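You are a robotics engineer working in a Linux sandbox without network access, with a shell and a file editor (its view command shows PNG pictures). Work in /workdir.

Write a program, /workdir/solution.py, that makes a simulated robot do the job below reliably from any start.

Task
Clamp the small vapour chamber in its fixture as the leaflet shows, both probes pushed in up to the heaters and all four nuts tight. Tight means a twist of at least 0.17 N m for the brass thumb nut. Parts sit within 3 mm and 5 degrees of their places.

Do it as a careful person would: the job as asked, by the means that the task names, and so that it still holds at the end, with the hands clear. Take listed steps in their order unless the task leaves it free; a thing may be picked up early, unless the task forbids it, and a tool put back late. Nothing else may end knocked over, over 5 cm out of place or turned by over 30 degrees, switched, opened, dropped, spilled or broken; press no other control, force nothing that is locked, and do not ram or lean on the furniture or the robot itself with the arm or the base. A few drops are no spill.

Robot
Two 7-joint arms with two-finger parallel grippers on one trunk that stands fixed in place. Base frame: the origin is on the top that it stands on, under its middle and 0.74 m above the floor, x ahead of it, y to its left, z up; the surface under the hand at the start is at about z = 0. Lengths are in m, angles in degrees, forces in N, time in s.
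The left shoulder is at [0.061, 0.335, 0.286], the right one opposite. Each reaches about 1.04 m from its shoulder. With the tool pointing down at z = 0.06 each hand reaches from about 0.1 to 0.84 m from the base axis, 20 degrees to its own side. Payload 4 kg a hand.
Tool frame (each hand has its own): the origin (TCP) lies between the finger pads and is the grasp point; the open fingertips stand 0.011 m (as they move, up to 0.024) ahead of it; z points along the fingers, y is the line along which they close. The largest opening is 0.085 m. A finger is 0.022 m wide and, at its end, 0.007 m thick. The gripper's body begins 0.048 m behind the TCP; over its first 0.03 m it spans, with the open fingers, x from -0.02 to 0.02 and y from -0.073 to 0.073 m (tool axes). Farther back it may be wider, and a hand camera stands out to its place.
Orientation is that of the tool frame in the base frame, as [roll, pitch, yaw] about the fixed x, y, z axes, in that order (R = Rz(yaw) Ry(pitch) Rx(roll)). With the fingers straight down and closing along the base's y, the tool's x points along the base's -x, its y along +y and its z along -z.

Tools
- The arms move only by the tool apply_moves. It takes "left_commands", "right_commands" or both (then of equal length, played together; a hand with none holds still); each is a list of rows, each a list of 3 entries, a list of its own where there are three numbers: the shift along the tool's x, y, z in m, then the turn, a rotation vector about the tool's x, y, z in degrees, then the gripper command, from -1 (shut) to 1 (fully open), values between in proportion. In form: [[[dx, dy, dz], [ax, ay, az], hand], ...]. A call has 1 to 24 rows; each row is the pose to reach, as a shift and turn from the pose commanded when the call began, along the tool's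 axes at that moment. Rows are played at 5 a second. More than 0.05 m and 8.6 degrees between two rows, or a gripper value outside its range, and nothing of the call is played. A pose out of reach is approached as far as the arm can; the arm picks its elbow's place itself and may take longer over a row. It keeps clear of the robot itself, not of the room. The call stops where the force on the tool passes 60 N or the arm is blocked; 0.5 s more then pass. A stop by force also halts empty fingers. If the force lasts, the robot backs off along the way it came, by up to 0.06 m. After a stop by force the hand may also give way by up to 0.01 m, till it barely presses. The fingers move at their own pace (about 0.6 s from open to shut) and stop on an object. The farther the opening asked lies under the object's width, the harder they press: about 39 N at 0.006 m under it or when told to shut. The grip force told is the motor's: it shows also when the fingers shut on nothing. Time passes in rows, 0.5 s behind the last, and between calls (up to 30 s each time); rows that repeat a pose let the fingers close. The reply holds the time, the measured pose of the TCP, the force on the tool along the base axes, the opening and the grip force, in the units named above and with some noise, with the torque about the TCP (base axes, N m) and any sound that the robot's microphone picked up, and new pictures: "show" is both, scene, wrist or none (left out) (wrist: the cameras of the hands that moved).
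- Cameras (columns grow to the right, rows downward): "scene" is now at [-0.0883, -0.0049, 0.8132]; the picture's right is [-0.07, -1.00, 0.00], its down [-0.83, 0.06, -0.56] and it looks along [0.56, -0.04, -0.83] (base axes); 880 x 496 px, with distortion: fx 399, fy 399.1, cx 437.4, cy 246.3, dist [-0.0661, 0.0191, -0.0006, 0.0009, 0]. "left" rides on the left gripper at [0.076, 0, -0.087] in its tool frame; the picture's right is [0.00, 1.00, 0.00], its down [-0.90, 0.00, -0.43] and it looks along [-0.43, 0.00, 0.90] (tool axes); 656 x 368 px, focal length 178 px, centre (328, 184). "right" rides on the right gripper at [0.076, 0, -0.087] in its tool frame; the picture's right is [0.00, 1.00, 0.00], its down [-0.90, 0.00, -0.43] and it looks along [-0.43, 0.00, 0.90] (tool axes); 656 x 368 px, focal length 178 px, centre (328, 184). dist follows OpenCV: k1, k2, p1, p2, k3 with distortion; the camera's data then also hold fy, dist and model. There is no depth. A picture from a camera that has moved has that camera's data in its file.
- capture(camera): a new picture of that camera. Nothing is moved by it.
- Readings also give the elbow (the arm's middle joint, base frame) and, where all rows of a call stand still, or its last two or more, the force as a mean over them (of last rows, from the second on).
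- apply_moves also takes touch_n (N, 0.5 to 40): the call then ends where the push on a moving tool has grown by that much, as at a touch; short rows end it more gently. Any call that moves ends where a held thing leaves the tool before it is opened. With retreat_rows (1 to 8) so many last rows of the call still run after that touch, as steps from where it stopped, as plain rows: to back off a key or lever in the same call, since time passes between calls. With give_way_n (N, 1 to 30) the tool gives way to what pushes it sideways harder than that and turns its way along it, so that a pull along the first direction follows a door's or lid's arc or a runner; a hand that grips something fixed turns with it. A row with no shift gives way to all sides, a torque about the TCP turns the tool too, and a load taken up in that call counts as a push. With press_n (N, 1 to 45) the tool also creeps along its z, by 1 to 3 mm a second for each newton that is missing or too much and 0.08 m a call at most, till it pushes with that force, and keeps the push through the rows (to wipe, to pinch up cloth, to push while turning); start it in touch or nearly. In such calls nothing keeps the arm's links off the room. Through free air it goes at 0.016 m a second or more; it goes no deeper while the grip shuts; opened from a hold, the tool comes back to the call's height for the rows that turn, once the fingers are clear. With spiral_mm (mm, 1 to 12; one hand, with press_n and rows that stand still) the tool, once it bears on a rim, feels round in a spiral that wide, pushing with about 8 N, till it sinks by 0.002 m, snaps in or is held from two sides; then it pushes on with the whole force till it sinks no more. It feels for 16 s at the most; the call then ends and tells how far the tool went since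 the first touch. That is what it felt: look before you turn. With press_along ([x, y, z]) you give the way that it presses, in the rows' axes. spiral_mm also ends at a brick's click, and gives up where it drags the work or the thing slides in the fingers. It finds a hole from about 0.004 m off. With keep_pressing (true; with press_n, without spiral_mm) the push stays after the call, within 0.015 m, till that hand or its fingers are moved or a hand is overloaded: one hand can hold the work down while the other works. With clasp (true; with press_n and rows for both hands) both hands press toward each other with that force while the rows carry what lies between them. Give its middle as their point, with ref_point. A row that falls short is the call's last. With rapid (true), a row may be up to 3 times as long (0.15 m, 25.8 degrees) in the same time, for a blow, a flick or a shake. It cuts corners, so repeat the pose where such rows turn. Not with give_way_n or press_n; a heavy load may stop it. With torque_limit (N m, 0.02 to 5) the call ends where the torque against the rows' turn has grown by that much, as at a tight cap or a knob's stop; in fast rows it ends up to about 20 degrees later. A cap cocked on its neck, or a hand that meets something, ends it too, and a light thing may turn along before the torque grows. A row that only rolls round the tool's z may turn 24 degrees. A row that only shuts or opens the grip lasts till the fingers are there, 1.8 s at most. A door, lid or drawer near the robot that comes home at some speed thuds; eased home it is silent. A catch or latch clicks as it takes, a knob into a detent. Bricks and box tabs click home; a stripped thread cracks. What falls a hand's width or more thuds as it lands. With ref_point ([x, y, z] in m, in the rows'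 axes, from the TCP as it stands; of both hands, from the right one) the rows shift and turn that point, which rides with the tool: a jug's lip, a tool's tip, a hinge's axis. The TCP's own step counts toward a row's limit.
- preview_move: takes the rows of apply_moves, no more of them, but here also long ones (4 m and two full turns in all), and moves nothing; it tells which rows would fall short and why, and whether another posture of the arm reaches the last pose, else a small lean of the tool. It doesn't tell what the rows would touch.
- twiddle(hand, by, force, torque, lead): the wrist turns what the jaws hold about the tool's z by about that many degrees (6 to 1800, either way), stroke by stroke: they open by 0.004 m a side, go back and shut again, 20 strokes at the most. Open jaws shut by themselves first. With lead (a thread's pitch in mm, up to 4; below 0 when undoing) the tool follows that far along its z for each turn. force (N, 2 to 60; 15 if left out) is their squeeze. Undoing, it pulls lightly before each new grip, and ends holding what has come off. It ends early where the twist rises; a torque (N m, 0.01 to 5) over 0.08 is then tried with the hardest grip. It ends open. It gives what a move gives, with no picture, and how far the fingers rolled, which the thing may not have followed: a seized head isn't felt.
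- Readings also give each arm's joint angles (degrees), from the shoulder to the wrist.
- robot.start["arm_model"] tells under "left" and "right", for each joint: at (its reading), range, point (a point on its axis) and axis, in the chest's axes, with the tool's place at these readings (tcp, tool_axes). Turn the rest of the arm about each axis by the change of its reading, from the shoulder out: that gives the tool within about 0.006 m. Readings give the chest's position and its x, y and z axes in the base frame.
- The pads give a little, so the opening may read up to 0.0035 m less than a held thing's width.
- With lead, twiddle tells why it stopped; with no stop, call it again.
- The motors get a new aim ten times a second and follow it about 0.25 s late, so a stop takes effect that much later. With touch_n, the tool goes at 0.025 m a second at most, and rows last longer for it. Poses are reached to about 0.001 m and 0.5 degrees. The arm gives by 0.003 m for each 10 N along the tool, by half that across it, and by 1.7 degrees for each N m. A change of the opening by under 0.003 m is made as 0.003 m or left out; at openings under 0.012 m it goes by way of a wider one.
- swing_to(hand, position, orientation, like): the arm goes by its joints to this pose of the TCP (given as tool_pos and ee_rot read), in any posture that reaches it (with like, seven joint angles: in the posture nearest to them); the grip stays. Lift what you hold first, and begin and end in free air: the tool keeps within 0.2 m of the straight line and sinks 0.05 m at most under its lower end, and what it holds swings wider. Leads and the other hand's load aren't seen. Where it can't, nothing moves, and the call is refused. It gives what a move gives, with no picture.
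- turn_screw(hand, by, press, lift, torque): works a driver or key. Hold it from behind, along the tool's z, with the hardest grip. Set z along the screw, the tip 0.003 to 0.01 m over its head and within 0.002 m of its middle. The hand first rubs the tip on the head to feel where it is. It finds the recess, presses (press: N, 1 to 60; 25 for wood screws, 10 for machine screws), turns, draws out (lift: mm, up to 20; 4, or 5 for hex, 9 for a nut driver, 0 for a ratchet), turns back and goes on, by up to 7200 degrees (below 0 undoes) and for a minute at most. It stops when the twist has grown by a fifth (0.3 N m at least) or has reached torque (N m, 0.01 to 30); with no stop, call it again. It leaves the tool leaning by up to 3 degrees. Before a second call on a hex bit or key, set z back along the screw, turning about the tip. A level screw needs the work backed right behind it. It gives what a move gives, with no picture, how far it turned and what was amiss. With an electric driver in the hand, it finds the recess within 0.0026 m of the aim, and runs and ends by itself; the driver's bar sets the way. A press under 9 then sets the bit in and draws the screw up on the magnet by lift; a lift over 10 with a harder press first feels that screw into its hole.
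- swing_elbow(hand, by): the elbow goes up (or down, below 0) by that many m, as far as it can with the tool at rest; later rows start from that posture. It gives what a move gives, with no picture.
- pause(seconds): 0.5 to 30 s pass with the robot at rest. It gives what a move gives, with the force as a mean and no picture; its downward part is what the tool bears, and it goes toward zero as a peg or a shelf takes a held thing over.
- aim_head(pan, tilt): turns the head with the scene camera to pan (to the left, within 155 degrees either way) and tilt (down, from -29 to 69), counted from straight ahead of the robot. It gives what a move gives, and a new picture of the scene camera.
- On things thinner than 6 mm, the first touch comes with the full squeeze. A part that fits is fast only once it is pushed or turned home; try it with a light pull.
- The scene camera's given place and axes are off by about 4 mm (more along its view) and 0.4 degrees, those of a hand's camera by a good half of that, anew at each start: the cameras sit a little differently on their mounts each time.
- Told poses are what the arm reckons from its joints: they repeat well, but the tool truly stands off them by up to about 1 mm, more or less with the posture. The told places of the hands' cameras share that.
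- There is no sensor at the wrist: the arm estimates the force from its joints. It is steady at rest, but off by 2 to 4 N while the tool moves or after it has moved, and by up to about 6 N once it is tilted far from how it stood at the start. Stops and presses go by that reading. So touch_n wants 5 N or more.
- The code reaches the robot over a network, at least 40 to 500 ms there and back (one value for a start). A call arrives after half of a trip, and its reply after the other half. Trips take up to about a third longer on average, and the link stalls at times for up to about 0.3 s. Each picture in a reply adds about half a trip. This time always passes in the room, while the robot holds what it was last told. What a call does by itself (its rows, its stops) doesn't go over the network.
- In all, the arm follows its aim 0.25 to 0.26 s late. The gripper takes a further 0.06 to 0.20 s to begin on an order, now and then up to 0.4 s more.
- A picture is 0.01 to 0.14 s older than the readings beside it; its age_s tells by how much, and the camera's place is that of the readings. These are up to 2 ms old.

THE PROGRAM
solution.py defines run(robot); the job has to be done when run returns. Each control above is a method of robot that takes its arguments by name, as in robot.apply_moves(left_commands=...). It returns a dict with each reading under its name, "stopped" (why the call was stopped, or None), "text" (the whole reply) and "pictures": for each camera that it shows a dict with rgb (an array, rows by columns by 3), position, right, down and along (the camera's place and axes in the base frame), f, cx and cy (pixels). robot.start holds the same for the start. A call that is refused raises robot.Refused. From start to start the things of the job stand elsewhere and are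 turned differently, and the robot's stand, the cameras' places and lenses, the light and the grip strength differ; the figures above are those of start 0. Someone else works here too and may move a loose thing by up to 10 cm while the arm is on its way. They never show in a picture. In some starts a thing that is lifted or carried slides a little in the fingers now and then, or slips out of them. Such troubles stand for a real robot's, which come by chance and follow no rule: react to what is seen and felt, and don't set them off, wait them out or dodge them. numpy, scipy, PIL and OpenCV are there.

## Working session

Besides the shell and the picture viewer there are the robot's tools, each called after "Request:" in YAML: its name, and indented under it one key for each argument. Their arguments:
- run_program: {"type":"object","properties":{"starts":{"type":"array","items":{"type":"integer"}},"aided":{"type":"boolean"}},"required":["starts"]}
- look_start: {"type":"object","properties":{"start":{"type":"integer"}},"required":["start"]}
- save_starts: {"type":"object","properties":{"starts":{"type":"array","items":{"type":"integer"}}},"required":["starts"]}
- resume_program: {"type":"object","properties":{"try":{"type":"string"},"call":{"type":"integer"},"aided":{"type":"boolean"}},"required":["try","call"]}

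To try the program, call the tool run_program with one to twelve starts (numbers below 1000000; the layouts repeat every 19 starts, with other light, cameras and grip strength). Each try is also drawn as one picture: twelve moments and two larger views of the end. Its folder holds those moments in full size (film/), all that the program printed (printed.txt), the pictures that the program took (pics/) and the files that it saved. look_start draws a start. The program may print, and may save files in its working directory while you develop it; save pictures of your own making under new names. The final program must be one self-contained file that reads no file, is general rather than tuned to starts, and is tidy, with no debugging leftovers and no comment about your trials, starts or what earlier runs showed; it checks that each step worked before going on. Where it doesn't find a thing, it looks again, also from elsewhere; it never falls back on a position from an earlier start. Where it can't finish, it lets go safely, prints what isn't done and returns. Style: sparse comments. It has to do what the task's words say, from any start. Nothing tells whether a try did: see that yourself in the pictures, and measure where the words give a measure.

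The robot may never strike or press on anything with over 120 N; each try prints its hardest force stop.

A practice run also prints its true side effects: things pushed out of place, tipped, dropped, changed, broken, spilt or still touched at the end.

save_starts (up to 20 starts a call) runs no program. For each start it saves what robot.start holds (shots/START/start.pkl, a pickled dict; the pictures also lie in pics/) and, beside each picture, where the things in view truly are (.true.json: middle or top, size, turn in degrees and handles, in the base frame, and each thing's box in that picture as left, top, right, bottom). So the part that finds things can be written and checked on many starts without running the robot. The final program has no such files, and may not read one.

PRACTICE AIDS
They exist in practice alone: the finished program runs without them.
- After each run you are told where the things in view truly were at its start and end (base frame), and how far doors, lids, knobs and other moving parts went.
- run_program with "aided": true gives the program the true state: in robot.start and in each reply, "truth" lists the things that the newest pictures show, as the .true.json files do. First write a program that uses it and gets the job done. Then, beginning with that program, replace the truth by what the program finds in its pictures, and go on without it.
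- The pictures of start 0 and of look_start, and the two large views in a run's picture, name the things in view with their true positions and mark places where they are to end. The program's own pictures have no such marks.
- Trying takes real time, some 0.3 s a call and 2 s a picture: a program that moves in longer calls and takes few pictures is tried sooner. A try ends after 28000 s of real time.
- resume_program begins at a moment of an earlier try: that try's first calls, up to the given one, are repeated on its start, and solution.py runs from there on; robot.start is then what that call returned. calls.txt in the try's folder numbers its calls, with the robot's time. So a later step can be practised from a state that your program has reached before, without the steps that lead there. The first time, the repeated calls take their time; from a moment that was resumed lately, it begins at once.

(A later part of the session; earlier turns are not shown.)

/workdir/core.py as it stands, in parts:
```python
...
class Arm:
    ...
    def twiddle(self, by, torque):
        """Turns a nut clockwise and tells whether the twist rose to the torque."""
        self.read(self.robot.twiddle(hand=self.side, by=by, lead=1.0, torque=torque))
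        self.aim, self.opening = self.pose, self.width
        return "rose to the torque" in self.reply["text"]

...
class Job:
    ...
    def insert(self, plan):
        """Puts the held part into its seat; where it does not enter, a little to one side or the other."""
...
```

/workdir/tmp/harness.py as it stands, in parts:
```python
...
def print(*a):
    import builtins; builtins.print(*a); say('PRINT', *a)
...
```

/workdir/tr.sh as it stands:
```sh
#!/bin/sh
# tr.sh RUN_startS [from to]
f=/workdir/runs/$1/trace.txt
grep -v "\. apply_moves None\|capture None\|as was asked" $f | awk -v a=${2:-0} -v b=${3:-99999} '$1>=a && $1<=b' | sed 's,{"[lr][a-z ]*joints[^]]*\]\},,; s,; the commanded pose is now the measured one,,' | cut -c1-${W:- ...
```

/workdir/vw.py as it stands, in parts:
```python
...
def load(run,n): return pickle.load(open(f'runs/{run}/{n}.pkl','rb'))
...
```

```bash
cd /workdir && ls runs/019_start8; grep -n "twiddle" runs/019_start8/calls.txt | head -3 | cut -c1-400; for s in 0 1 3 4 8 9 12 14 15 16 17 18; do echo "== $s $(grep -o 'insert nut [0-9]\|twiddle .*' runs/019_start$s/trace.txt | sed -E "s/insert nut ([0-9])/|N\1/; s/twiddle (the twist|None)[^{]*\{'fingers rolled': ([0-9-]+).0, 'strokes': ([0-9]+).*/\1\2\/\3/; s/the twist/T/; s/None//" | tr '\n' ' ')"; done
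```

```text
calls.txt
film
film.png
log.pkl
pics
printed.txt
solution.py
trace.txt
387:387 614.7 s twiddle
388:388 686.9 s twiddle
389:389 764.8 s twiddle
== 0 |N1 880/6 900/6 T398/5 |N2 990/6 900/6 T270/4 |N3 930/6 900/6 T322/4 |N4 960/6 900/6 T321/4 |N1 T1/2 |N2 T2/2 |N3 T2/2 |N4 T170/4 |N1 T1/2 |N2 T2/2 |N3 T2/2 |N4 T183/4 |N1 T2/2 |N2 T2/2 |N3 T1/2 |N4 T2/2 
== 1 |N1 970/6 900/6 T296/4 |N2 900/6 900/6 T367/5 |N3 890/6 900/6 T373/5 |N4 800/5 900/6 T451/5 |N1 T1/2 |N2 T194/5 |N3 T11/2 |N4 T21/2 |N1 T1/2 |N2 T22/2 |N3 T1/2 |N4 T226/6 |N1 T1/2 |N2 T194/5 |N3 T95/4 |N4 T171/4 
== 3 |N1 990/6 720/5 T450/5 |N2 870/6 910/6 T398/5 |N3 980/6 900/6 T295/4 |N4 800/5 900/6 T450/5 |N1 T1/2 |N2 T2/2 |N3 T17/2 |N4 T11/2 |N1 T1/2 |N2 T2/2 |N3 T1/2 |N4 T21/2 |N1 T11/2 |N2 T1/2 |N3 T1/2 |N4 T15/2 
== 4 |N1 1030/6 920/6 T219/4 |N2 800/5 900/6 T450/5 |N3 870/6 900/6 T399/5 |N4 980/6 900/6 T270/4 |N1 T240/4 |N2 T1/2 |N3 T11/2 |N4 T2/2 |N1 T2/2 |N2 T2/2 |N3 T301/9 |N4 T1/2 |N1 T2/2 |N2 T2/2 |N3 T22/2 |N4 T1/2 
== 8 |N1 1030/6 920/6 487/8 483/6 T209/6 |N2 890/6 900/6 685/6 461/8 421/6 |N2 T17/2 |N3 880/6 900/6 T500/5 |N4 890/6 900/6 T429/8 |N1 781/6 531/9 610/6 540/6 T50/2 |N2 801/6 T249/6 |N3 602/7 341/7 340/6 T2/2 |N4 T39/2 |N1 T566/5 |N2 T653/7 |N3 T480/6 |N4 T128/5 |N1 T22/2 |N2 T474/8 |N3 T101/3 |N4 800/6 485/7 359/7 910/7 720/5 |N4 T652/8 
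== 9 |N1 880/6 900/6 454/6 T29/2 |N2 900/6 900/6 T438/7 |N3 800/5 900/6 T451/5 |N4 980/6 900/6 T296/4 |N1 T1/2 |N2 306/10 T243/4 |N3 T2/2 |N4 T16/2 |N1 T57/4 |N2 T21/2 |N3 T57/4 |N4 T17/2 |N1 T1/2 |N2 T78/4 |N3 T67/4 |N4 T17/2 
== 12 |N1 980/6 900/6 T270/4 |N2 810/6 900/6 T450/5 |N3 960/6 890/6 T322/4 |N4 980/6 900/6 T296/4 |N1 T17/2 |N2 T1/2 |N3 T231/4 |N4 T2/2 |N1 T17/2 |N2 T11/2 |N3 T231/4 |N4 T1/2 |N1 T230/4 |N2 T11/2 |N3 T0/2 |N4 T2/2 
== 14 |N1 860/6 900/6 454/6 T2/2 |N2 880/6 900/6 T373/5 |N3 950/6 900/6 T296/4 |N4 980/6 720/5 T450/5 |N1 T239/6 |N2 T173/4 |N3 T67/4 |N4 T11/2 |N1 T171/4 |N2 T175/7 |N3 T11/2 |N4 T614/6 |N1 T230/5 |N2 T2/2 |N3 T39/2 |N4 T2/2 
== 15 |N1 960/6 900/6 T321/4 |N2 980/6 900/6 T295/4 |N3 960/6 900/6 T296/4 |N4 890/6 900/6 T373/5 |N1 T57/4 |N2 T257/6 |N3 T17/2 |N4 T171/4 |N1 T1/2 |N2 T1/2 |N3 T16/2 |N4 T22/2 |N1 T60/3 |N2 T2/2 |N3 T17/2 |N4 T170/4 
== 16 |N1 1030/6 920/6 T193/5 |N2 980/6 900/6 T270/5 |N3 870/6 900/6 T398/5 |N4 800/5 900/6 T450/5 |N1 T2/2 |N2 T11/2 |N3 T17/2 |N4 T11/2 |N1 284/9 T243/4 |N2 T11/2 |N3 T17/2 |N4 T67/4 |N1 T2/2 |N2 T89/5 |N3 T73/4 |N4 T67/4 
== 17 |N1 890/6 900/6 680/8 760/5 T255/4 |N2 820/6 900/6 720/5 720/5 twiddle it turns too hard, or the strokes slip, at about 0.27 N m {'fingers rolled': 238.0, 'strokes': 4} [0.3977, -0.1516, 0.1132] [1.2, 0.0, 0.6] [0.05, 0.2, -0.09] 0.0373 |N2 T429/6 |N3 890/6 900/6 T629/9 |N4 980/6 890/6 twiddle it turns too hard, or the strokes slip, at about 0.29 N m {'fingers rolled': 540.0, 'strokes': 6} [0.3415, -0.1512, 0.1105] [-1.6, -1.1, 1.4] [0.21, -0.24, 0.28] 0.0381 580/7 T564/6 |N1 twiddle it turns too hard, or the strokes slip, at about 0.29 N m {'fingers rolled': 311.0, 'strokes': 5} [0.342, -0.0283, 0.109] [0.2, -2.0, 1.4] [0.23, -0.27, 0.19] 0.0381 580/7 twiddle it turns too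 hard, or the strokes slip, at about 0.28 N m {'fingers rolled': 469.0, 'strokes': 5} [0.3415, -0.0274, 0.1123] [-0.1, -1.8, 0.9] [0.34, -0.07, 0.14] 0.0381 twiddle it turns too hard, or the strokes slip, at about 0.26 N m {'fingers rolled': 380.0, 'strokes': 6} [0.3414, -0.0273, 0.114] [-0.2, -1.3, 0.4] [0.24, -0.18, 0.25] 0.0381 T258/4 |N2 T314/6 |N3 890/6 twiddle it turns too hard, or the strokes slip, at about 0.26 N m {'fingers rolled': 320.0, 'strokes': 6} [0.3978, -0.0279, 0.1111] [-0.6, -0.9, -0.6] [0.34, -0.04, -0.31] 0.0373 T265/4 |N4 740/7 540/6 T384/7 |N1 twiddle it turns too hard, or the strokes slip, at about 0.28 N m {'fingers rolled': 228.0, 'strokes': 4} [0.3417, -0.0277, 0.1098] [-1.2, 0.1, -1.1] [0.0, -0.07, -0.31] 0.0381 830/6 423/7 T144/4 |N2 T255/4 |N3 T768/7 |N4 740/8 T360/5 |N1 T194/4 |N2 T46/2 |N3 T408/5 |N4 616/6 T555/8 
== 18 |N1 800/5 900/6 twiddle it turns too hard, or the strokes slip, at about 0.28 N m {'fingers rolled': 435.0, 'strokes': 5} [0.3421, -0.0281, 0.1094] [-0.9, -0.4, -0.6] [0.21, -0.08, 0.12] 0.0376 T273/4 |N2 870/6 900/6 720/5 T579/8 |N3 980/6 900/6 T687/6 |N4 1010/6 900/6 twiddle it turns too hard, or the strokes slip, at about 0.28 N m {'fingers rolled': 360.0, 'strokes': 5} [0.3422, -0.1521, 0.1098] [0.1, -2.2, 0.4] [0.4, -0.06, 0.09] 0.0372 690/6 540/6 |N4 830/6 twiddle it turns too hard, or the strokes slip, at about 0.27 N m {'fingers rolled': 264.0, 'strokes': 4} [0.3425, -0.1516, 0.1153] [0.0, -1.1, -0.3] [0.2, -0.02, 0.04] 0.038 twiddle the grip shut on nothing {'fingers rolled': 453.0, 'strokes': 6} [0.3425, -0.1516, 0.1203] [-1.5, -0.7, 0.0] [0.13, -0.28, 0.02] 0.0 twiddle the jaws are shut, and hold nothing {'fingers rolled': 0.0, 'strokes': 0} [0.3426, -0.1516, 0.1203] [-1.4, -0.7, 0.1] [0.14, -0.27, 0.0] 0.0 twiddle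 the jaws are shut, and hold nothing {'fingers rolled': 0.0, 'strokes': 0} [0.3426, -0.1516, 0.1203] [-1.5, -0.7, 0.1] [0.14, -0.27, 0.0] 0.0 |N4 831/7 twiddle it turns too hard, or the strokes slip, at about 0.27 N m {'fingers rolled': 238.0, 'strokes': 4} [0.3421, -0.1518, 0.1122] [0.3, -1.4, -0.8] [0.26, -0.03, -0.02] 0.0372 T355/7 |N1 800/7 720/5 720/5 721/6 T153/3 |N2 T191/5 |N3 twiddle it turns too hard, or the strokes slip, at about 0.27 N m {'fingers rolled': 939.0, 'strokes': 8} [0.3981, -0.0275, 0.1102] [-0.3, -1.7, 1.0] [0.23, -0.01, -0.08] 0.038 720/5 720/5 T245/4 |N4 584/6 310/8 T478/8 |N1 T644/8 |N2 641/6 T564/6 |N3 T678/6 |N4 T168/4 |N1 T542/6 |N2 T133/4 |N3 700/8 T135/5 |N4 T175/4 
```

```bash
cd /workdir && cat > tmp/nutyaw.py <<'E'
import sys,pickle; sys.path.insert(0,'/workdir')
import numpy as np
from numpy.linalg import inv,norm
ST=[(-28, 62), (28, -62), (28, 62), (-28, -62)]
for s in sys.argv[1:]:
    L=pickle.load(open(f'/workdir/runs/{s}/log.pkl','rb')); seq=[[] for _ in ST]
    for e in L:
        for t in e['truth'] or []:
            if t['name'].endswith('nut'):
                p=(inv(e['fixture'])@np.r_[np.multiply(t['centre'],1000),1])[:3]
                for k,xy in enumerate(ST):
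                    if norm(p[:2]-xy)<3 and p[2]<90:
                        v=(t.get('yaw',t.get('turn')),t['centre'][2]); last=t
                        if not seq[k] or seq[k][-1][1]!=v: seq[k].append((e['n'],v))
    print(s,' | '.join(' '.join(f'{n}:{v[0]}' for n,v in q) for q in seq))
print(last)
E
python3 tmp/nutyaw.py $(cd runs; ls -d 019_*)
```

```text
019_start0 395:-44.0 489:-46.0 548:-47.0 600:-46.0 | 420:-78.0 502:-81.0 561:-82.0 613:-83.0 | 449:157.0 | 475:-10.0 534:-14.0 587:-16.0
019_start1 600:-135.0 753:-138.0 | 624:-90.0 767:-94.0 871:-96.0 | 649:62.0 780:61.0 806:62.0 884:60.0 | 740:-123.0 793:-125.0 845:-127.0 897:-128.0
019_start12 323:-152.0 414:-153.0 527:-155.0 | 347:-55.0 428:-58.0 485:-59.0 540:-60.0 | 374:-68.0 442:-71.0 500:-73.0 | 400:-44.0 457:-47.0 513:-48.0
019_start14 334:139.0 426:138.0 479:137.0 533:136.0 | 358:171.0 439:167.0 474:168.0 494:166.0 | 383:126.0 559:125.0 | 409:-24.0 520:-28.0
019_start15 414:20.0 519:17.0 571:16.0 | 436:-130.0 532:-134.0 | 461:89.0 | 506:55.0 558:52.0 664:51.0
019_start16 382:-78.0 525:-81.0 | 403:158.0 484:156.0 593:155.0 | 429:-180.0 608:180.0 | 458:155.0 567:154.0 621:153.0
019_start17 470:-178.0 598:176.0 662:173.0 | 501:-52.0 520:-54.0 598:-53.0 616:-54.0 675:-55.0 715:-54.0 728:-55.0 | 550:-146.0 631:-150.0 688:-152.0 741:-153.0 | 581:-14.0 631:-13.0 646:-19.0 662:-18.0 702:-21.0 755:-23.0
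019_start18 397:-44.0 439:-43.0 568:-52.0 598:-51.0 627:-53.0 668:-52.0 682:-54.0 710:-53.0 | 439:41.0 501:42.0 581:39.0 641:36.0 | 468:-116.0 598:-122.0 655:-124.0 682:-123.0 710:-125.0 | 501:-176.0 527:-180.0 550:177.0 613:175.0 723:174.0
019_start3 383:152.0 552:151.0 605:146.0 | 408:-66.0 513:-77.0 | 433:147.0 526:143.0 | 483:-28.0 539:-34.0
019_start4 396:49.0 483:44.0 | 421:-52.0 548:-54.0 | 446:62.0 509:58.0 561:54.0 | 470:-172.0 522:-173.0 548:-172.0 574:-173.0 627:-175.0
019_start8 395:61.0 529:54.0 586:53.0 | 422:-91.0 543:-95.0 600:-96.0 654:-97.0 | 482:107.0 543:108.0 560:101.0 613:99.0 | 511:-24.0 560:-23.0 573:-24.0 627:-25.0 668:-24.0 689:-35.0 708:-36.0
019_start9 343:71.0 482:70.0 | 366:-89.0 443:-94.0 549:-95.0 | 391:-113.0 443:-112.0 456:-113.0 563:-114.0 | 414:-120.0 523:-121.0
{'name': 'brass thumb nut', 'centre': [0.448, -0.098, 0.088], 'size': [0.025, 0.025, 0.017], 'yaw': -95.0, 'tilt': 0, 'foot_top_z': [0.079, 0.096]}
```

```bash
cd /workdir && grep -n "sink" runs/019_start1/trace.txt | head -3 | cut -c1-100; W=170 ./tr.sh 019_start1 235 545 | grep -v "^ *[0-9]* *[0-9.]* \(  \. aim_head\|glance\|follow\|PRINT\)" | sed 's/  */ /g' | head -70
```

```text
1:  22   35.8 gauge L [509.4 -70.1  -0.1]y-90t0 leaflet [ 524.5 -220.3    0. ]y-90t0 mount [0.1 2.4 
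2:  34   59.5 gauge R [509.3 -69.4   0.9]y-90t0 leaflet [ 523.7 -220.4    0. ]y-90t0 mount [-1.9  1.
37: 233  331.0 plan NONE sink[ 866.2 -173.2    4. ] y16 t0 s0.46 p0.8 
 243 345.1 study sink [ 866.2 -173.2 4. ] F[108. 356. 12.]t0 s0.68 TRUTH [110. 356. 15.]t0 cpu5
 243 345.1 plan NONE sink[ 866.4 -175.8 1.2] y16 t0 s0.67 p1.2S 
 252 363.2 study sink [ 866.4 -175.8 1.2] F[109. 356. 11.]t0 s0.39 TRUTH [110. 356. 15.]t0 cpu13
 252 363.2 plan NONE sink[ 861.8 -174.2 4. ] y15 t0 s0.76 p1.5 
 261 389.0 study sink [ 861.8 -174.2 4. ] F[108. 356. 12.]t1 s0.40 TRUTH [110. 356. 15.]t0 cpu9
 359 550.1 study sink [509.1 -46.4 0.9] NONE TRUTH 
 373 574.5 study sink [838. 132.6 0.9] NONE TRUTH 
 385 588.4 study sink [ 839.9 -167.4 0.9] F[109. 356. 11.]t0 s0.37 TRUTH [110. 356. 15.]t0 cpu9
 397 615.9 study sink [178. 128.5 0.9] NONE TRUTH 
 414 644.4 study sink [ 179.9 -171.5 0.9] NONE TRUTH 
 432 674.5 study sink [508. 130.6 0.9] NONE TRUTH 
 446 694.5 study sink [ 509.9 -169.4 0.9] NONE TRUTH 
 449 700.8 plan <R c13.7 sink[ 863.5 -175.4 4. ] y16 t0 s0.70 p1.1 w50 t15,15 via[238.4 71.9 4.9]y-135t0> 
 458 711.3 take w49.9 held [ 0.1 0. -0.5 0. 0. 0. ] j[ 6. 78. -27. 23. 27. 67. -0.] 
 464 725.3 feel [ 2.2 0.1 -6. -0.1 0.1 0. ] F[ 0.4 -0.4 -0.9] 
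 467 729.7 set_down . 
 467 729.7 plan <R c3.3 sink[238.4 71.9 4.9] y-135 t0 s0.60 p1.0 w50 t0,0 heat sink> 
 476 739.5 take w49.9 held [-0.2 0. -0.1 0. 0. 0. ] j[ 48. 43. -26. 106. 30. 37. -47.] 
 485 753.7 insert heat sink [ 0.1 -0.1 0.2 -0. -0.1 -0.1] 
 489 758.4 plan <R c4.1 sleeve[462.6 78.6 13. ] y0 t0 s0.94 p1.3 w16 t0,0 sleeve 1> 
 498 767.9 take w15.9 held [-0.4 0. -0.2 0. 0. 0. ] j[ 34. 54. -20. 76. 20. 53. -44.] 
 503 777.7 insert sleeve 1 [-0.6 -0.1 0.2 -0.1 0.1 -0.1] 
 507 782.2 plan <R c3.3 sleeve[ 387.6 -138.1 13. ] y0 t0 s0.86 p1.1 w16 t0,0 sleeve 2> 
 516 792.0 take w15.7 held [-0.6 0. -0.3 0. 0. 0. ] j[ 17. 37. -18. 118. 24. 28. -38.] 
 521 801.2 insert sleeve 2 [ 0.1 -0.1 -0.1 0. -0.1 0.3] 
 525 805.7 plan <R c4.7 sleeve[423.9 150.3 13. ] y0 t0 s0.91 p1.0 w16 t0,0 sleeve 3> 
 534 815.5 take w15.9 held [-0.4 0. -0.4 0. 0. 0. ] j[ 42. 58. -23. 69. 23. 58. -38.] 
 541 828.5 insert sleeve 3 [-0.3 -0.4 -0. 0. 0. 0.2] 
 545 833.0 plan <L c7.9 sleeve[ 179.1 -260.6 13. ] y0 t0 s0.92 p1.4 w16 t0,0 sleeve 4> 
```

```bash
cd /workdir && W=175 ./tr.sh 019_start1 560 1010 | grep -v "twiddle\|screw\|take w\| insert nut\| nut [0-9] ENTERED" | sed 's/  */ /g' | head -64; W=200 ./tr.sh 019_start1 225 300 | sed 's/  */ /g' | head -24
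```

```text
 566 867.1 insert sleeve 4 [ 0.1 0.3 0.4 0.1 0.1 -0.1] 
 570 871.5 plan <R c4.5 nut[ 522.9 -173.7 8.5] y0 t0 s0.69 p0.7 w25 t0,0 nut 1> 
 600 1082.5 plan <R c3.3 nut[ 341.6 -158.9 8.5] y0 t0 s0.86 p0.9 w25 t0,0 nut 2> 
 624 1290.2 plan <R c3.5 nut[218.9 -73.9 8.5] y0 t0 s0.85 p1.1 w25 t0,0 nut 3> 
 649 1498.8 plan <L c6.8 nut[ 174.2 -190.1 8.5] y0 t0 s0.81 p1.4 w25 t0,0 nut 4> 
 665 1524.5 . apply_moves stopped in row 18 (left hand): the held thing left the tool {} [0.3884, -0.0421, 0.09] [0.0, -2.2, -0.7] [0.26, -0.09, -0.24] 0.0
 665 1524.5 TROUBLE in go the part has slipped out of the fingers
 665 1524.5 PRINT Trying again: the part has slipped out of the fingers.
 677 1535.1 study nut [388.4 -42.1 69.3] F[ -32. -148. 11.]t42 s0.86 TRUTH [ -33. -147. 11.]t39 [-28. 63. 88.]t0 [28. 63. 88.]t0 [ 28. -61. 88.]t0 cpu4
 686 1546.4 audit -> None 
 686 1546.4 plan <R c10.9 nut[361.1 -37.6 10.9] y-19 t42 s0.86 p1.0S w25 t42,0 via[329.5 -47. 8.4]y-255t0> 
 704 1577.6 feel [ 0. -0.1 -7.4 -0. 0.1 0.3] F[ 1.4 -0.3 -0.1] 
 716 1589.4 study nut [329.5 -47. 8.4] F[ -24. -180. 8.]t0 s0.83 TRUTH [ -25. -179. 8.]t0 [ 28. -61. 87.]t0 cpu4
 716 1589.4 set_down . cpu4
 716 1589.4 plan <R c3.3 nut[329.3 -47.1 9.4] y-7 t0 s0.85 p1.1S w25 t0,0 nut 4> 
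 744 1804.8 agrees True nut[571.1 -41.1 88.4] y-90 t0 s0.50 p1.0S 
 757 1827.8 agrees True nut[447.4 -97.8 88.4] y-90 t0 s0.50 p1.0S 
 771 1875.0 agrees True nut[571.4 -97.1 88.4] y-90 t0 s0.50 p1.0S 
 784 1898.5 agrees True nut[447.1 -41.8 88.4] y-90 t0 s0.50 p1.0S 
 797 1923.5 agrees True nut[571.1 -41.1 88.4] y-90 t0 s0.50 p1.0S 
 810 1946.6 agrees True nut[447.4 -97.8 88.4] y-90 t0 s0.50 p1.0S 
 823 1970.8 agrees True nut[571.4 -97.1 88.4] y-90 t0 s0.50 p1.0S 
 836 1993.8 agrees True nut[447.1 -41.8 88.4] y-90 t0 s0.50 p1.0S 
 849 2044.1 agrees True nut[571.1 -41.1 88.4] y-90 t0 s0.50 p1.0S 
 862 2067.6 agrees True nut[447.4 -97.8 88.4] y-90 t0 s0.50 p1.0S 
 875 2113.2 agrees True nut[571.4 -97.1 88.4] y-90 t0 s0.50 p1.0S 
 888 2151.8 agrees True nut[447.1 -41.8 88.4] y-90 t0 s0.50 p1.0S 
 906 2195.4 sits heat sink False 
 906 2195.4 PRINT The heat sink is not seen in its seat.
 916 2203.9 study sink [509.3 -69.4 49.9] F[ 0. -1. 65.]t2 s0.49 TRUTH [-0. 2. 60.]t0 cpu6
 916 2203.9 audit -> None cpu7
 916 2203.9 plan <R c1.3 sink[508.1 -70. 54.3] y0 t2 s0.49 p1.0S w50 t0,0 heat sink ENTERED> 
 920 2212.5 agrees True sink[508.1 -70. 54.3] y0 t2 s0.49 p1.0S 
 927 2221.8 feel [-0.2 -0.3 -7.2 0.2 0.1 0.1] F[ 1.3 -0.6 0.9] 
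 928 2223.4 feel [-0.1 0.2 48.8 -0. 0. 0. ] F[1.2 0.1 1.2] 
 931 2226.3 . apply_moves stopped in row 2 (right hand): the held thing left the tool {} [0.52, -0.0656, 0.18] [0.5, -0.1, -0.7] [-0.02, 0.05, 0.12] 0.0
 935 2232.1 feel [ 0.5 0.5 -23. -0.1 -0.1 -0. ] F[ 0.7 -1.3 1.9] 
 935 2232.1 TROUBLE in insert the part has slipped out of the fingers
 935 2232.1 PRINT Trying again: the part has slipped out of the fingers.
 947 2243.5 study sink [509.7 -70. 69.9] F[-1. 10. 60.]t7 s0.51 TRUTH [-0. 2. 60.]t0 cpu6
 947 2243.5 plan <R c5.3 sink[519.5 -69.3 48.5] y-1 t7 s0.51 p1.0S w50 t7,0 via[269.3 -77.9 4.9]y0t0> 
 953 2257.3 agrees True sink[519.5 -69.3 48.5] y-1 t7 s0.51 p1.0S 
 958 2266.2 PRINT Trying again: the sink is stuck.
 960 2269.3 . apply_moves stopped in row 4 (right hand): the force on the tool passed its limit at 60 N (the readings are from after the stop) {'stops so far': '1, the harde
 960 2269.3 TROUBLE in go the right arm was stopped on its way
 962 2271.5 . apply_moves stopped in row 2 (right hand): the held thing left the tool {'stops so far': '1, the hardest at 60 N'} [0.5099, -0.0679, 0.1356] [0.8, 0.7, -0.8] [
 962 2271.5 TROUBLE in go the part has slipped out of the fingers
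 974 2282.7 study sink [512.1 -70.1 104.9] F[-0. 1. 57.]t3 s0.55 TRUTH [-0. 2. 60.]t0 cpu6
 974 2282.7 put_aside . cpu9
 974 2282.7 plan <L c6.9 sink[510.5 -68.8 46.3] y1 t3 s0.55 p1.0S w50 t3,0 via[269.3 -77.9 4.9]y0t0> 
 983 2304.7 agrees True sink[510.5 -68.8 46.3] y1 t3 s0.55 p1.0S 
 988 2313.5 PRINT Trying again: the sink is stuck.
 990 2316.7 . apply_moves stopped in row 5 (left hand): the force on the tool passed its limit at 60 N (the readings are from after the stop) {'stops so far': '2, the hardes
 990 2316.7 TROUBLE in go the part has slipped out of the fingers
1004 2333.8 study sink [496.3 -75. 69.4] F[ 0. -1. 59.]t2 s0.67 TRUTH [-1. 2. 61.]t0 cpu6
1004 2333.8 put_aside . cpu8
1004 2333.8 PRINT The stack is built and clamped.
1007 2346.7 END cpu 172
 229 327.0 feel [ 1.5 -0.1 -4. -0. -0.2 -0.2] F[-0.3 -1.1 2.9] 
 229 327.0 insert chamber [-0.6 -0.1 1.2 0.1 -0.2 0.2] 
 233 331.0 plan NONE sink[ 866.2 -173.2 4. ] y16 t0 s0.46 p0.8 
 243 345.1 study sink [ 866.2 -173.2 4. ] F[108. 356. 12.]t0 s0.68 TRUTH [110. 356. 15.]t0 cpu5
 243 345.1 plan NONE sink[ 866.4 -175.8 1.2] y16 t0 s0.67 p1.2S 
 252 363.2 study sink [ 866.4 -175.8 1.2] F[109. 356. 11.]t0 s0.39 TRUTH [110. 356. 15.]t0 cpu13
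 252 363.2 plan NONE sink[ 861.8 -174.2 4. ] y15 t0 s0.76 p1.5 
 261 389.0 study sink [ 861.8 -174.2 4. ] F[108. 356. 12.]t1 s0.40 TRUTH [110. 356. 15.]t0 cpu9
 264 402.6 glance [ 861.2 -174.2 4. ] 200 -> None 
 264 402.6 follow sink[ 861.2 -174.2 4. ] y15 t0 s0.77 p1.5 -> None 
 267 404.6 glance [ 861.8 -174.2 4. ] 280 -> None 
 270 406.7 glance [ 866.1 -174.5 4. ] 200 -> None 
 270 406.7 follow sink[ 866.1 -174.5 4. ] y16 t0 s0.72 p1.5 -> None 
 275 416.3 . aim_head {'pan': 0, 'tilt': 60}
 278 422.0 glance [ 866. -174.6 4. ] 200 -> None 
 278 422.0 follow sink[ 866. -174.6 4. ] y16 t0 s0.70 p1.1 -> None 
 282 429.4 . aim_head {'pan': -35, 'tilt': 62}
 285 435.1 glance [ 866. -174.7 4. ] 200 -> None 
 285 435.1 follow sink[ 866. -174.7 4. ] y16 t0 s0.70 p1.1 -> None 
 289 443.0 . aim_head {'pan': 35, 'tilt': 62}
 292 448.4 glance [ 866.4 -174.4 4. ] 200 -> None 
 292 448.4 follow sink[ 866.4 -174.4 4. ] y16 t0 s0.69 p1.1 -> None 
 296 455.7 . aim_head {'pan': 0, 'tilt': 45}
 299 461.0 glance [ 866.1 -174.6 4. ] 200 -> None 
```

```bash
cd /workdir && for s in 0 3 8 14 15 16 17 18; do echo "== $s"; for n in $(grep "TROUBLE in" runs/019_start$s/trace.txt | grep -v "screw" | awk '{print $1}' | uniq); do W=165 ./tr.sh 019_start$s $((n-32)) $((n+14)) | grep -v "PRINT\|twiddle\|screw\|put_aside\|set_down\|glance" | sed 's/  */ /g' | tail -9; echo; done; done | cut -c1-150 | head -110
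```

```text
== 0
 136 220.4 feel [ 4.8 0.1 0.4 -0.1 0.5 -0.1] F[-0.6 8.1 3.8] 
 144 230.8 feel [ 4.6 -0.2 0.3 0.1 0.2 -0. ] F[-2. 7.7 2.9] 
 152 241.3 feel [ 4.6 0.2 -0.2 0.2 0.4 -0.3] F[-1.4 9. 3.5] 
 157 248.6 feel [ 5. -0.1 -0.7 0. 0.3 -0.3] F[0. 1.3 0.6] 
 163 256.3 feel [ 4.6 -0.2 0.8 0.1 0.5 -0. ] F[-0.5 7.9 1.5] 
 164 258.7 TROUBLE in insert the probe 1 does not go in
 169 267.1 feel [ 0.3 0.9 -5.9 -0. -0.1 -0.1] F[-0.9 0.3 1.5] 

== 3
 307 582.7 feel [ 1.7 -0.4 -4.5 0.2 0.2 0. ] F[-0.9 -1.2 8.4] 
 309 584.7 check_hold w24.4 [-2.2 0. 0.8 0. 0. 0. ] 
 315 594.4 feel [-0.1 -0.6 -4.7 0.1 0.1 0. ] F[-0.6 -0.6 0.4] 
 317 596.1 check_hold w24.4 [-2.6 0. 0.8 0. 0. 0. ] 
 323 605.7 feel [ 0.9 -1.5 -4.8 0.4 0.4 -0.1] F[-1. -0.3 -0.2] 
 325 607.4 check_hold w24.4 [-2.9 0. 0.8 0. 0. 0. ] 
 328 612.7 feel [ 1.1 0.4 -4.7 -0.1 0.1 0. ] F[-1.7 -0.7 8.6] 
 329 614.6 TROUBLE in insert the nut 1 does not go in
 333 624.2 feel [-0. 0. -8. -0. -0. 0.1] F[-1.1 -0.4 1.5] 

== 8
 123 190.7 feel [ 5.4 0.4 -0.3 0.1 0.5 -0.2] F[-0.4 -1.2 -0.1] 
 131 199.9 feel [ 5.5 -0.5 -0.2 0.3 0.4 0.1] F[ 0.1 -0.1 0.6] 
 137 207.1 feel [ 5.4 0.2 -0.6 -0.2 0.6 -0.3] F[-0.3 1.1 0.7] 
 145 216.3 feel [ 5.6 0.7 -1.1 0.1 0.4 -0.1] F[-0.4 -0.4 0.2] 
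 153 225.7 feel [ 5.7 0.1 0.3 0.1 0.5 -0.3] F[0.5 0.6 1. ] 
 154 227.6 TROUBLE in insert the probe 1 does not go in
 158 233.6 feel [-0.2 -0.5 -6. 0.1 0. 0. ] F[ 0.4 -0.4 0.9] 

== 14
 120 183.5 plan <L c7.4 probe[ 290. -199.2 8. ] y-213 t0 s0.86 p1.5 w16 t0,0 probe 2> 
 129 194.6 take w16.0 held [ 0.1 0. -0.5 0. 0. 0. ] j[ 74. 53. 13. 78. -14. 51. -23.] 
 135 206.4 insert probe 2 [-0.7 -0.1 -0.4 0.1 0.1 0. ] 
 139 210.6 plan <R c12.1 chamber[329.1 300.6 2.2] y-97 t0 s0.65 p1.3 w80 t0,0 via[226.5 238.9 2.6]y-90t0> 
 152 235.8 TROUBLE in take the fingers closed to 0 mm on the chamber
 166 253.4 study chamber [329.8 303.2 17. ] F[-40. 265. 2.]t0 s0.74 TRUTH [-39. 265. 1.]t0 cpu3
 166 253.4 plan <L c9.3 chamber[331.9 331.6 3.3] y-97 t0 s0.85 p1.1S w50 t12,12 chamber> 

== 15
 177 271.0 insert probe 2 [ 1.4 -0.2 -0.3 -0.1 0.3 0.2] 
 190 283.6 study chamber [407.2 193.5 7.9] F[ 37. 177. 8.]t23 s0.72 TRUTH [ 37. 177. 9.]t18 cpu3
 190 283.6 plan <L c13.4 chamber[407.2 193.2 9.1] y-89 t23 s0.76 p1.2S w80 t15,8 via[287.2 220.6 3.2]y45t0> 
 200 305.0 agrees True chamber[406.6 193.9 9.1] y-89 t23 s0.56 p0.9S 
 203 312.9 . apply_moves stopped in row 2 (left hand): the held thing left the tool {} [0.4247, 0.191, 0.0316] [0.8, 5.0, 7.7] [-0.17, 0.4, 0.06] 0.0
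 203 312.9 TROUBLE in take the fingers closed to 0 mm on the chamber

== 16
 66 117.8 take w20.0 held [0.2 0. 0. 0. 0. 0. ] j[ 17. 29. -3. 136. 6. 15. -15.] 
 75 132.6 insert heater 1 [ 0.5 0.1 0.2 -0. 0. -0.1] 
 79 137.2 plan <R c9.2 heater[259.3 313.9 11.5] y81 t0 s0.87 p1.5 w20 t0,0 heater 2> 
 91 160.9 TROUBLE in take the fingers closed to 0 mm on the heater
 103 176.6 study heater [258.5 314.9 11.8] F[-181. 287. 12.]t0 s0.87 TRUTH [-181. 287. 12.]t0 

 218 367.3 feel [ 0.3 -0.4 -4.7 -0.2 -0.1 0.2] F[ 0.8 0.5 -3.8] 
 226 380.7 feel [-0. -0.4 -4.7 -0.2 -0.1 0.2] F[ 1.2 -0.9 -3.7] 
 231 388.4 feel [ -0.4 -0.7 -44.7 0. -0.1 0.1] F[-0.8 3.1 -3.1] 
 239 399.8 feel [ 0.4 0.2 -4.8 0.1 -0.1 0.2] F[ 0.7 -0.5 -3.4] 
 247 413.1 feel [ 0.2 0.5 -4.7 0. -0.1 0.2] F[ 0.6 -0.9 -2.3] 
 248 416.6 TROUBLE in insert the heat sink does not go in
 250 421.8 feel [ 0.1 0. -50.8 -0. 0. 0. ] F[ 0.6 -0.7 -2.8] 
 262 435.2 study sink [371.5 9.3 51.1] F[ 0. -0. 62.]t1 s0.78 TRUTH [ 0. -1. 61.]t0 cpu6

== 17
 53 85.9 feel [ 0.2 0.3 -7.3 -0.1 0.1 0.2] F[0.1 0.6 1.9] 
 60 95.6 feel [ 1. 0.4 -7.2 -0.1 0.3 0.2] F[-2. 0.3 2.3] 
 66 104.5 feel [-0.1 0.3 -7. -0.1 -0.1 -0.4] F[-1.3 -1.6 0.7] 
 71 112.3 feel [ 0.3 -0.6 -6.9 -0.1 -0.1 0.1] F[-0.9 -0.4 1.5] 
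 79 122.9 feel [ 0.2 0.5 -6.7 -0.2 -0. 0.1] F[0.5 0.1 2.6] 
 80 125.9 TROUBLE in insert the cradle does not go in
 84 134.4 feel [ 0.6 0.1 -9.8 -0.2 0. -0. ] F[ 1. -0.5 3.7] 

 257 366.7 take w50.0 held [0.7 0. 0.3 0. 0. 0. ] j[ 14. 44. 15. 99. -16. 40. -35.] 
 266 381.8 insert heat sink [ 0.3 -0.1 0.3 0. 0. 0.3] 
 270 386.2 plan <R c4.1 sleeve[ 437.5 -318.5 13. ] y0 t0 s0.94 p1.0 w16 t0,0 sleeve 1> 
 282 402.8 take w14.9 held [0.2 0. 0.1 0. 0. 0. ] j[ -1. 35. -3. 119. 5. 26. 39.] 
 284 408.2 . apply_moves stopped in row 18 (right hand): the held thing left the tool {} [0.4, -0.0853, 0.1256] [0.2, -0.4, 0.0] [0.06, -0.04, -0.07] 
 284 408.2 TROUBLE in go the part has slipped out of the fingers
 296 419.4 study sleeve [400. -85.4 101.3] F[ 43. -50. 17.]t87 s0.33 TRUTH [ 110. -119. 6.]t90 cpu6
 296 419.4 plan <R c13.8 sleeve[ 412.5 -139.7 17.1] y66 t87 s0.33 p1.0S w26.0 t16,7 via[ 466.8 -149.1 8.5]y-90t90> cpu8

 282 402.8 take w14.9 held [0.2 0. 0.1 0. 0. 0. ] j[ -1. 35. -3. 119. 5. 26. 39.] 
 284 408.2 . apply_moves stopped in row 18 (right hand): the held thing left the tool {} [0.4, -0.0853, 0.1256] [0.2, -0.4, 0.0] [0.06, -0.04, -0.07] 
 284 408.2 TROUBLE in go the part has slipped out of the fingers
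 296 419.4 study sleeve [400. -85.4 101.3] F[ 43. -50. 17.]t87 s0.33 TRUTH [ 110. -119. 6.]t90 cpu6
 296 419.4 plan <R c13.8 sleeve[ 412.5 -139.7 17.1] y66 t87 s0.33 p1.0S w26.0 t16,7 via[ 466.8 -149.1 8.5]y-90t90> cpu8
 301 437.2 agrees True sleeve[ 412.5 -139.7 17.1] y66 t87 s0.33 p1.0S 
 304 444.4 TROUBLE in take the fingers closed to 0 mm on the sleeve
 316 455.0 study sleeve [ 412.6 -139.7 17.1] F[41. 3. 29.]t90 s0.23 TRUTH [ 110. -119. 6.]t90 cpu6

== 18
 173 304.7 take w50.0 held [-0.1 0. 0.1 0. 0. 0. ] j[ 15. 37. -0. 121. -36. 26. -60.] 
 193 338.2 study chamber [286.2 119.6 2.8] F[-87. 205. 2.]t0 s0.90 TRUTH [-86. 205. 1.]t0 cpu3
 193 338.2 plan <R c4.3 chamber[287.4 118.4 3.1] y-133 t0 s0.78 p1.2S w50 t0,0 chamber> 
 201 355.1 TROUBLE in take the fingers closed to 0 mm on the chamber
 213 370.3 study chamber [289.2 121.3 8.4] F[-137. 182. 2.]t0 s0.88 TRUTH [-136. 183. 1.]t0 
 213 370.3 plan <L c5.2 chamber[239.3 97.9 3.1] y-132 t0 s0.91 p1.3S w50 t0,0 chamber> 

 334 571.8 take w15.5 held [-0.2 0. -0. 0. 0. 0. ] j[ -15. 32. -13. 132. 21. 19. -136.] 
 342 586.4 insert sleeve 4 [-0.2 0.3 0.4 -0.1 -0.1 -0. ] 
 346 591.3 plan <L c7.1 nut[ 210.8 -253.7 8.5] y0 t0 s0.90 p1.0 w25 t0,0 nut 1> 
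 359 613.3 take w24.4 held [-0.1 0. -0.6 0. 0. 0. ] j[ 81. 56. 11. 70. -11. 55. -38.] 
 361 617.7 . apply_moves stopped in row 8 (left hand): the held thing left the tool {} [0.1949, -0.1219, 0.0396] [0.1, 0.0, 0.3] [0.06, -0.1, 0.29] 0.
 361 617.7 TROUBLE in go the part has slipped out of the fingers
 373 632.3 study nut [ 195.2 -122. 18. ] F[-157. -74. 8.]t0 s0.80 TRUTH [-157. -74. 8.]t0 cpu3
 373 632.3 plan <L c5.3 nut[ 212.8 -164.9 9.1] y2 t0 s0.88 p1.1S w25 t0,0 nut 1> 
```

```bash
cd /workdir && cp -r src tmp/src_v5 && cat > solution.py <<'E'
import numpy as np
def run(robot):
    s=robot.start
    hand=min(('left','right'),key=lambda h:s[h+'_tool_pos'][2])
    print(hand,'finger force',s[hand+'_finger_force'])
    def yaw():
        r=robot.capture(camera=hand)
        return [(t['yaw'],t['centre'][2]) for t in r['truth'] if t['name'].endswith('nut') and t['centre'][2]>0.05]
    def tw(by,t):
        r=robot.twiddle(hand=hand,by=by,lead=1.0,torque=t)
        print(by,t,str(r['stopped'])[:60],r.get('fingers rolled'),r.get('strokes'),round(r[hand+'_tool_pos'][2],4),yaw())
        return r
    for k in range(4):
        r=tw(1080,0.05)
        if r['stopped'] and k>0: break
    print(r['text'][:900])
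    for t in (0.05,0.08,0.1,0.12,0.14,0.17,0.17,0.2,0.2,0.22,0.24,0.24,0.26,0.3,0.3,0.4):
        r=tw(60,t)
    print(r['text'][:500])
E
```

```text
(no output)
```

Request:
resume_program:
  try: "019_start8"
  call: 386
  aided: true

```text
start 8: the program ran to its end; ended at 951 s after 38 calls; force stops 0; side effects: none; picture: runs/020_start8/film.png
truly, at the start (base frame, m): heater cradle middle [0.193, 0.173, 0.009], turned -132.0 degrees; copper heater middle [0.292, 0.167, 0.012], turned 96.0 degrees; thermocouple probe middle [0.308, -0.168, 0.008], turned 66.0 degrees; copper heater middle [0.308, 0.291, 0.012], turned -113.0 degrees; thermocouple probe middle [0.086, -0.063, 0.008], turned 37.0 degrees; small vapour chamber middle [0.442, 0.186, 0.002], turned -72.0 degrees; flanged heat sink middle [0.485, 0.364, 0.016], turned 170.0 degrees; spacer sleeve middle [0.1, -0.233, 0.013], turned 9.0 degrees; spacer sleeve middle [0.101, -0.14, 0.013], turned 98.0 degrees; spacer sleeve middle [0.152, -0.074, 0.013], turned -96.0 degrees; spacer sleeve middle [0.453, -0.023, 0.013], turned 93.0 degrees; brass thumb nut middle [0.495, -0.283, 0.009], turned -52.0 degrees; brass thumb nut middle [0.296, -0.249, 0.009], turned 89.0 degrees; brass thumb nut middle [0.392, -0.257, 0.009], turned -112.0 degrees; brass thumb nut middle [0.473, -0.167, 0.009], turned 37.0 degrees; test stack leaflet middle [0.621, 0.027, 0.133], turned -89.0 degrees
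truly, at the end (base frame, m): heater cradle middle [0.37, 0.01, 0.021], turned -90.0 degrees; copper heater middle [0.371, 0.031, 0.029], turned 90.0 degrees; thermocouple probe middle [0.321, -0.01, 0.02], turned -90.0 degrees; copper heater middle [0.371, -0.01, 0.029], turned 180.0 degrees; thermocouple probe middle [0.321, 0.029, 0.02], turned -89.0 degrees; small vapour chamber middle [0.37, 0.003, 0.043], turned -90.0 degrees; flanged heat sink middle [0.37, 0.009, 0.061], turned 90.0 degrees; spacer sleeve middle [0.342, -0.052, 0.066], turned 53.0 degrees; spacer sleeve middle [0.398, -0.052, 0.066], turned 158.0 degrees; spacer sleeve middle [0.398, 0.072, 0.066], turned -52.0 degrees; spacer sleeve middle [0.342, 0.072, 0.066], turned 48.0 degrees; brass thumb nut middle [0.495, -0.283, 0.009], turned -52.0 degrees; brass thumb nut middle [0.296, -0.249, 0.009], turned 89.0 degrees; brass thumb nut middle [0.392, -0.257, 0.009], turned -112.0 degrees; brass thumb nut middle [0.342, 0.072, 0.088], turned 64.0 degrees; test stack leaflet middle [0.621, 0.027, 0.133], turned -89.0 degrees
-179.9, 0.1, 29.9]
left_force: [1.1, -0.1, 0.2]
left_mean force: [1.09, -0.2, 0.17]
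left_moment: [-0.02, 0.06, 0.07]
left_gripper_width: 0.0212
left_finger_force: 0.1
left_joint angles: [-4.8, 18.8, 40.0, 75.8, -11.8, 89.7, 13.4]
left_elbow: [0.198, 0.3488, 0.6831]
right_tool_pos: [0.3416, 0.072, 0.1108]
right_ee_rot: [-179.2, -0.4, 20.2]
right_force: [0.9, 0.0, -1.1]
right_mean force: [0.97, -0.08, -1.05]
right_moment: [0.18, 0.07, 0.01]
right_gripper_width: 0.0376
right_finger_force: 0.1
right_joint angles: [52.9, 36.3, -2.5, 94.5, 1.4, 48.4, -35.6]
right_elbow: [0.2139, -0.1349, 0.6251]
chest position: [0.0002, -0.0, 0.2858]
chest axes: [[1.0, 0.0, 0.0], [0.0, 1.0, 0.0], [0.0, 0.0, 1.0]]
head pan, tilt: [6.9, 64.1]
fingers rolled: 541.0
strokes: 6
stopped: the twist at the wrist rose to the torque asked for
60 0.05 the twist at the wrist rose to the torque asked for 2.0 2 0.1107 [(93.0, 0.088)]
60 0.08 the twist at the wrist rose to the torque asked for 2.0 2 0.1105 [(89.0, 0.088)]
60 0.1 the twist at the wrist rose to the torque asked for 2.0 2 0.1104 [(84.0, 0.088)]
60 0.12 the twist at the wrist rose to the torque asked for 2.0 2 0.1102 [(83.0, 0.088)]
60 0.14 the twist at the wrist rose to the torque asked for 2.0 2 0.1101 [(76.0, 0.088)]
60 0.17 the twist at the wrist rose to the torque asked for 2.0 2 0.11 [(73.0, 0.088)]
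60 0.17 the twist at the wrist rose to the torque asked for 2.0 2 0.11 [(70.0, 0.088)]
60 0.2 the twist at the wrist rose to the torque asked for 1.0 2 0.11 [(68.0, 0.088)]
60 0.2 the twist at the wrist rose to the torque asked for 2.0 2 0.11 [(67.0, 0.088)]
60 0.22 the twist at the wrist rose to the torque asked for 1.0 2 0.1099 [(67.0, 0.088)]
60 0.24 None 60.0 1 0.1099 [(66.0, 0.088)]
60 0.24 None 60.0 1 0.11 [(66.0, 0.088)]
60 0.26 None 60.0 3 0.1105 [(65.0, 0.088)]
60 0.3 the twist at the wrist rose to the torque asked for 15.0 2 0.11 [(65.0, 0.088)]
60 0.3 None 60.0 2 0.1103 [(65.0, 0.088)]
60 0.4 None 60.0 2 0.1104 [(64.0, 0.088)]
time: 951.2
left_tool_pos: [0.4305, 0.5599, 0.3698]
left_ee_rot: [-179.9, 0.1, 29.9]
left_force: [1.1, -0.4, 0.2]
left_mean force: [1.13, -0.37, 0.24]
left_moment: [0.01, 0.08, 0.07]
left_gripper_width: 0.0212
left_finger_force: 0.1
left_joint angles: [-4.9, 18.8, 40.0, 75.8, -11.8, 89.7, 13.4]
left_elbow: [0.198, 0.3488, 0.6831]
right_tool_pos: [0.3422, 0.0722, 0.1104]
right_ee_rot: [-179.6, 0.7, -101.8]
right_force: [0.6, -0.6, -0.2]
right_mean force: [0.82, -0.41, -0.12]
right_moment: [0.04,
```

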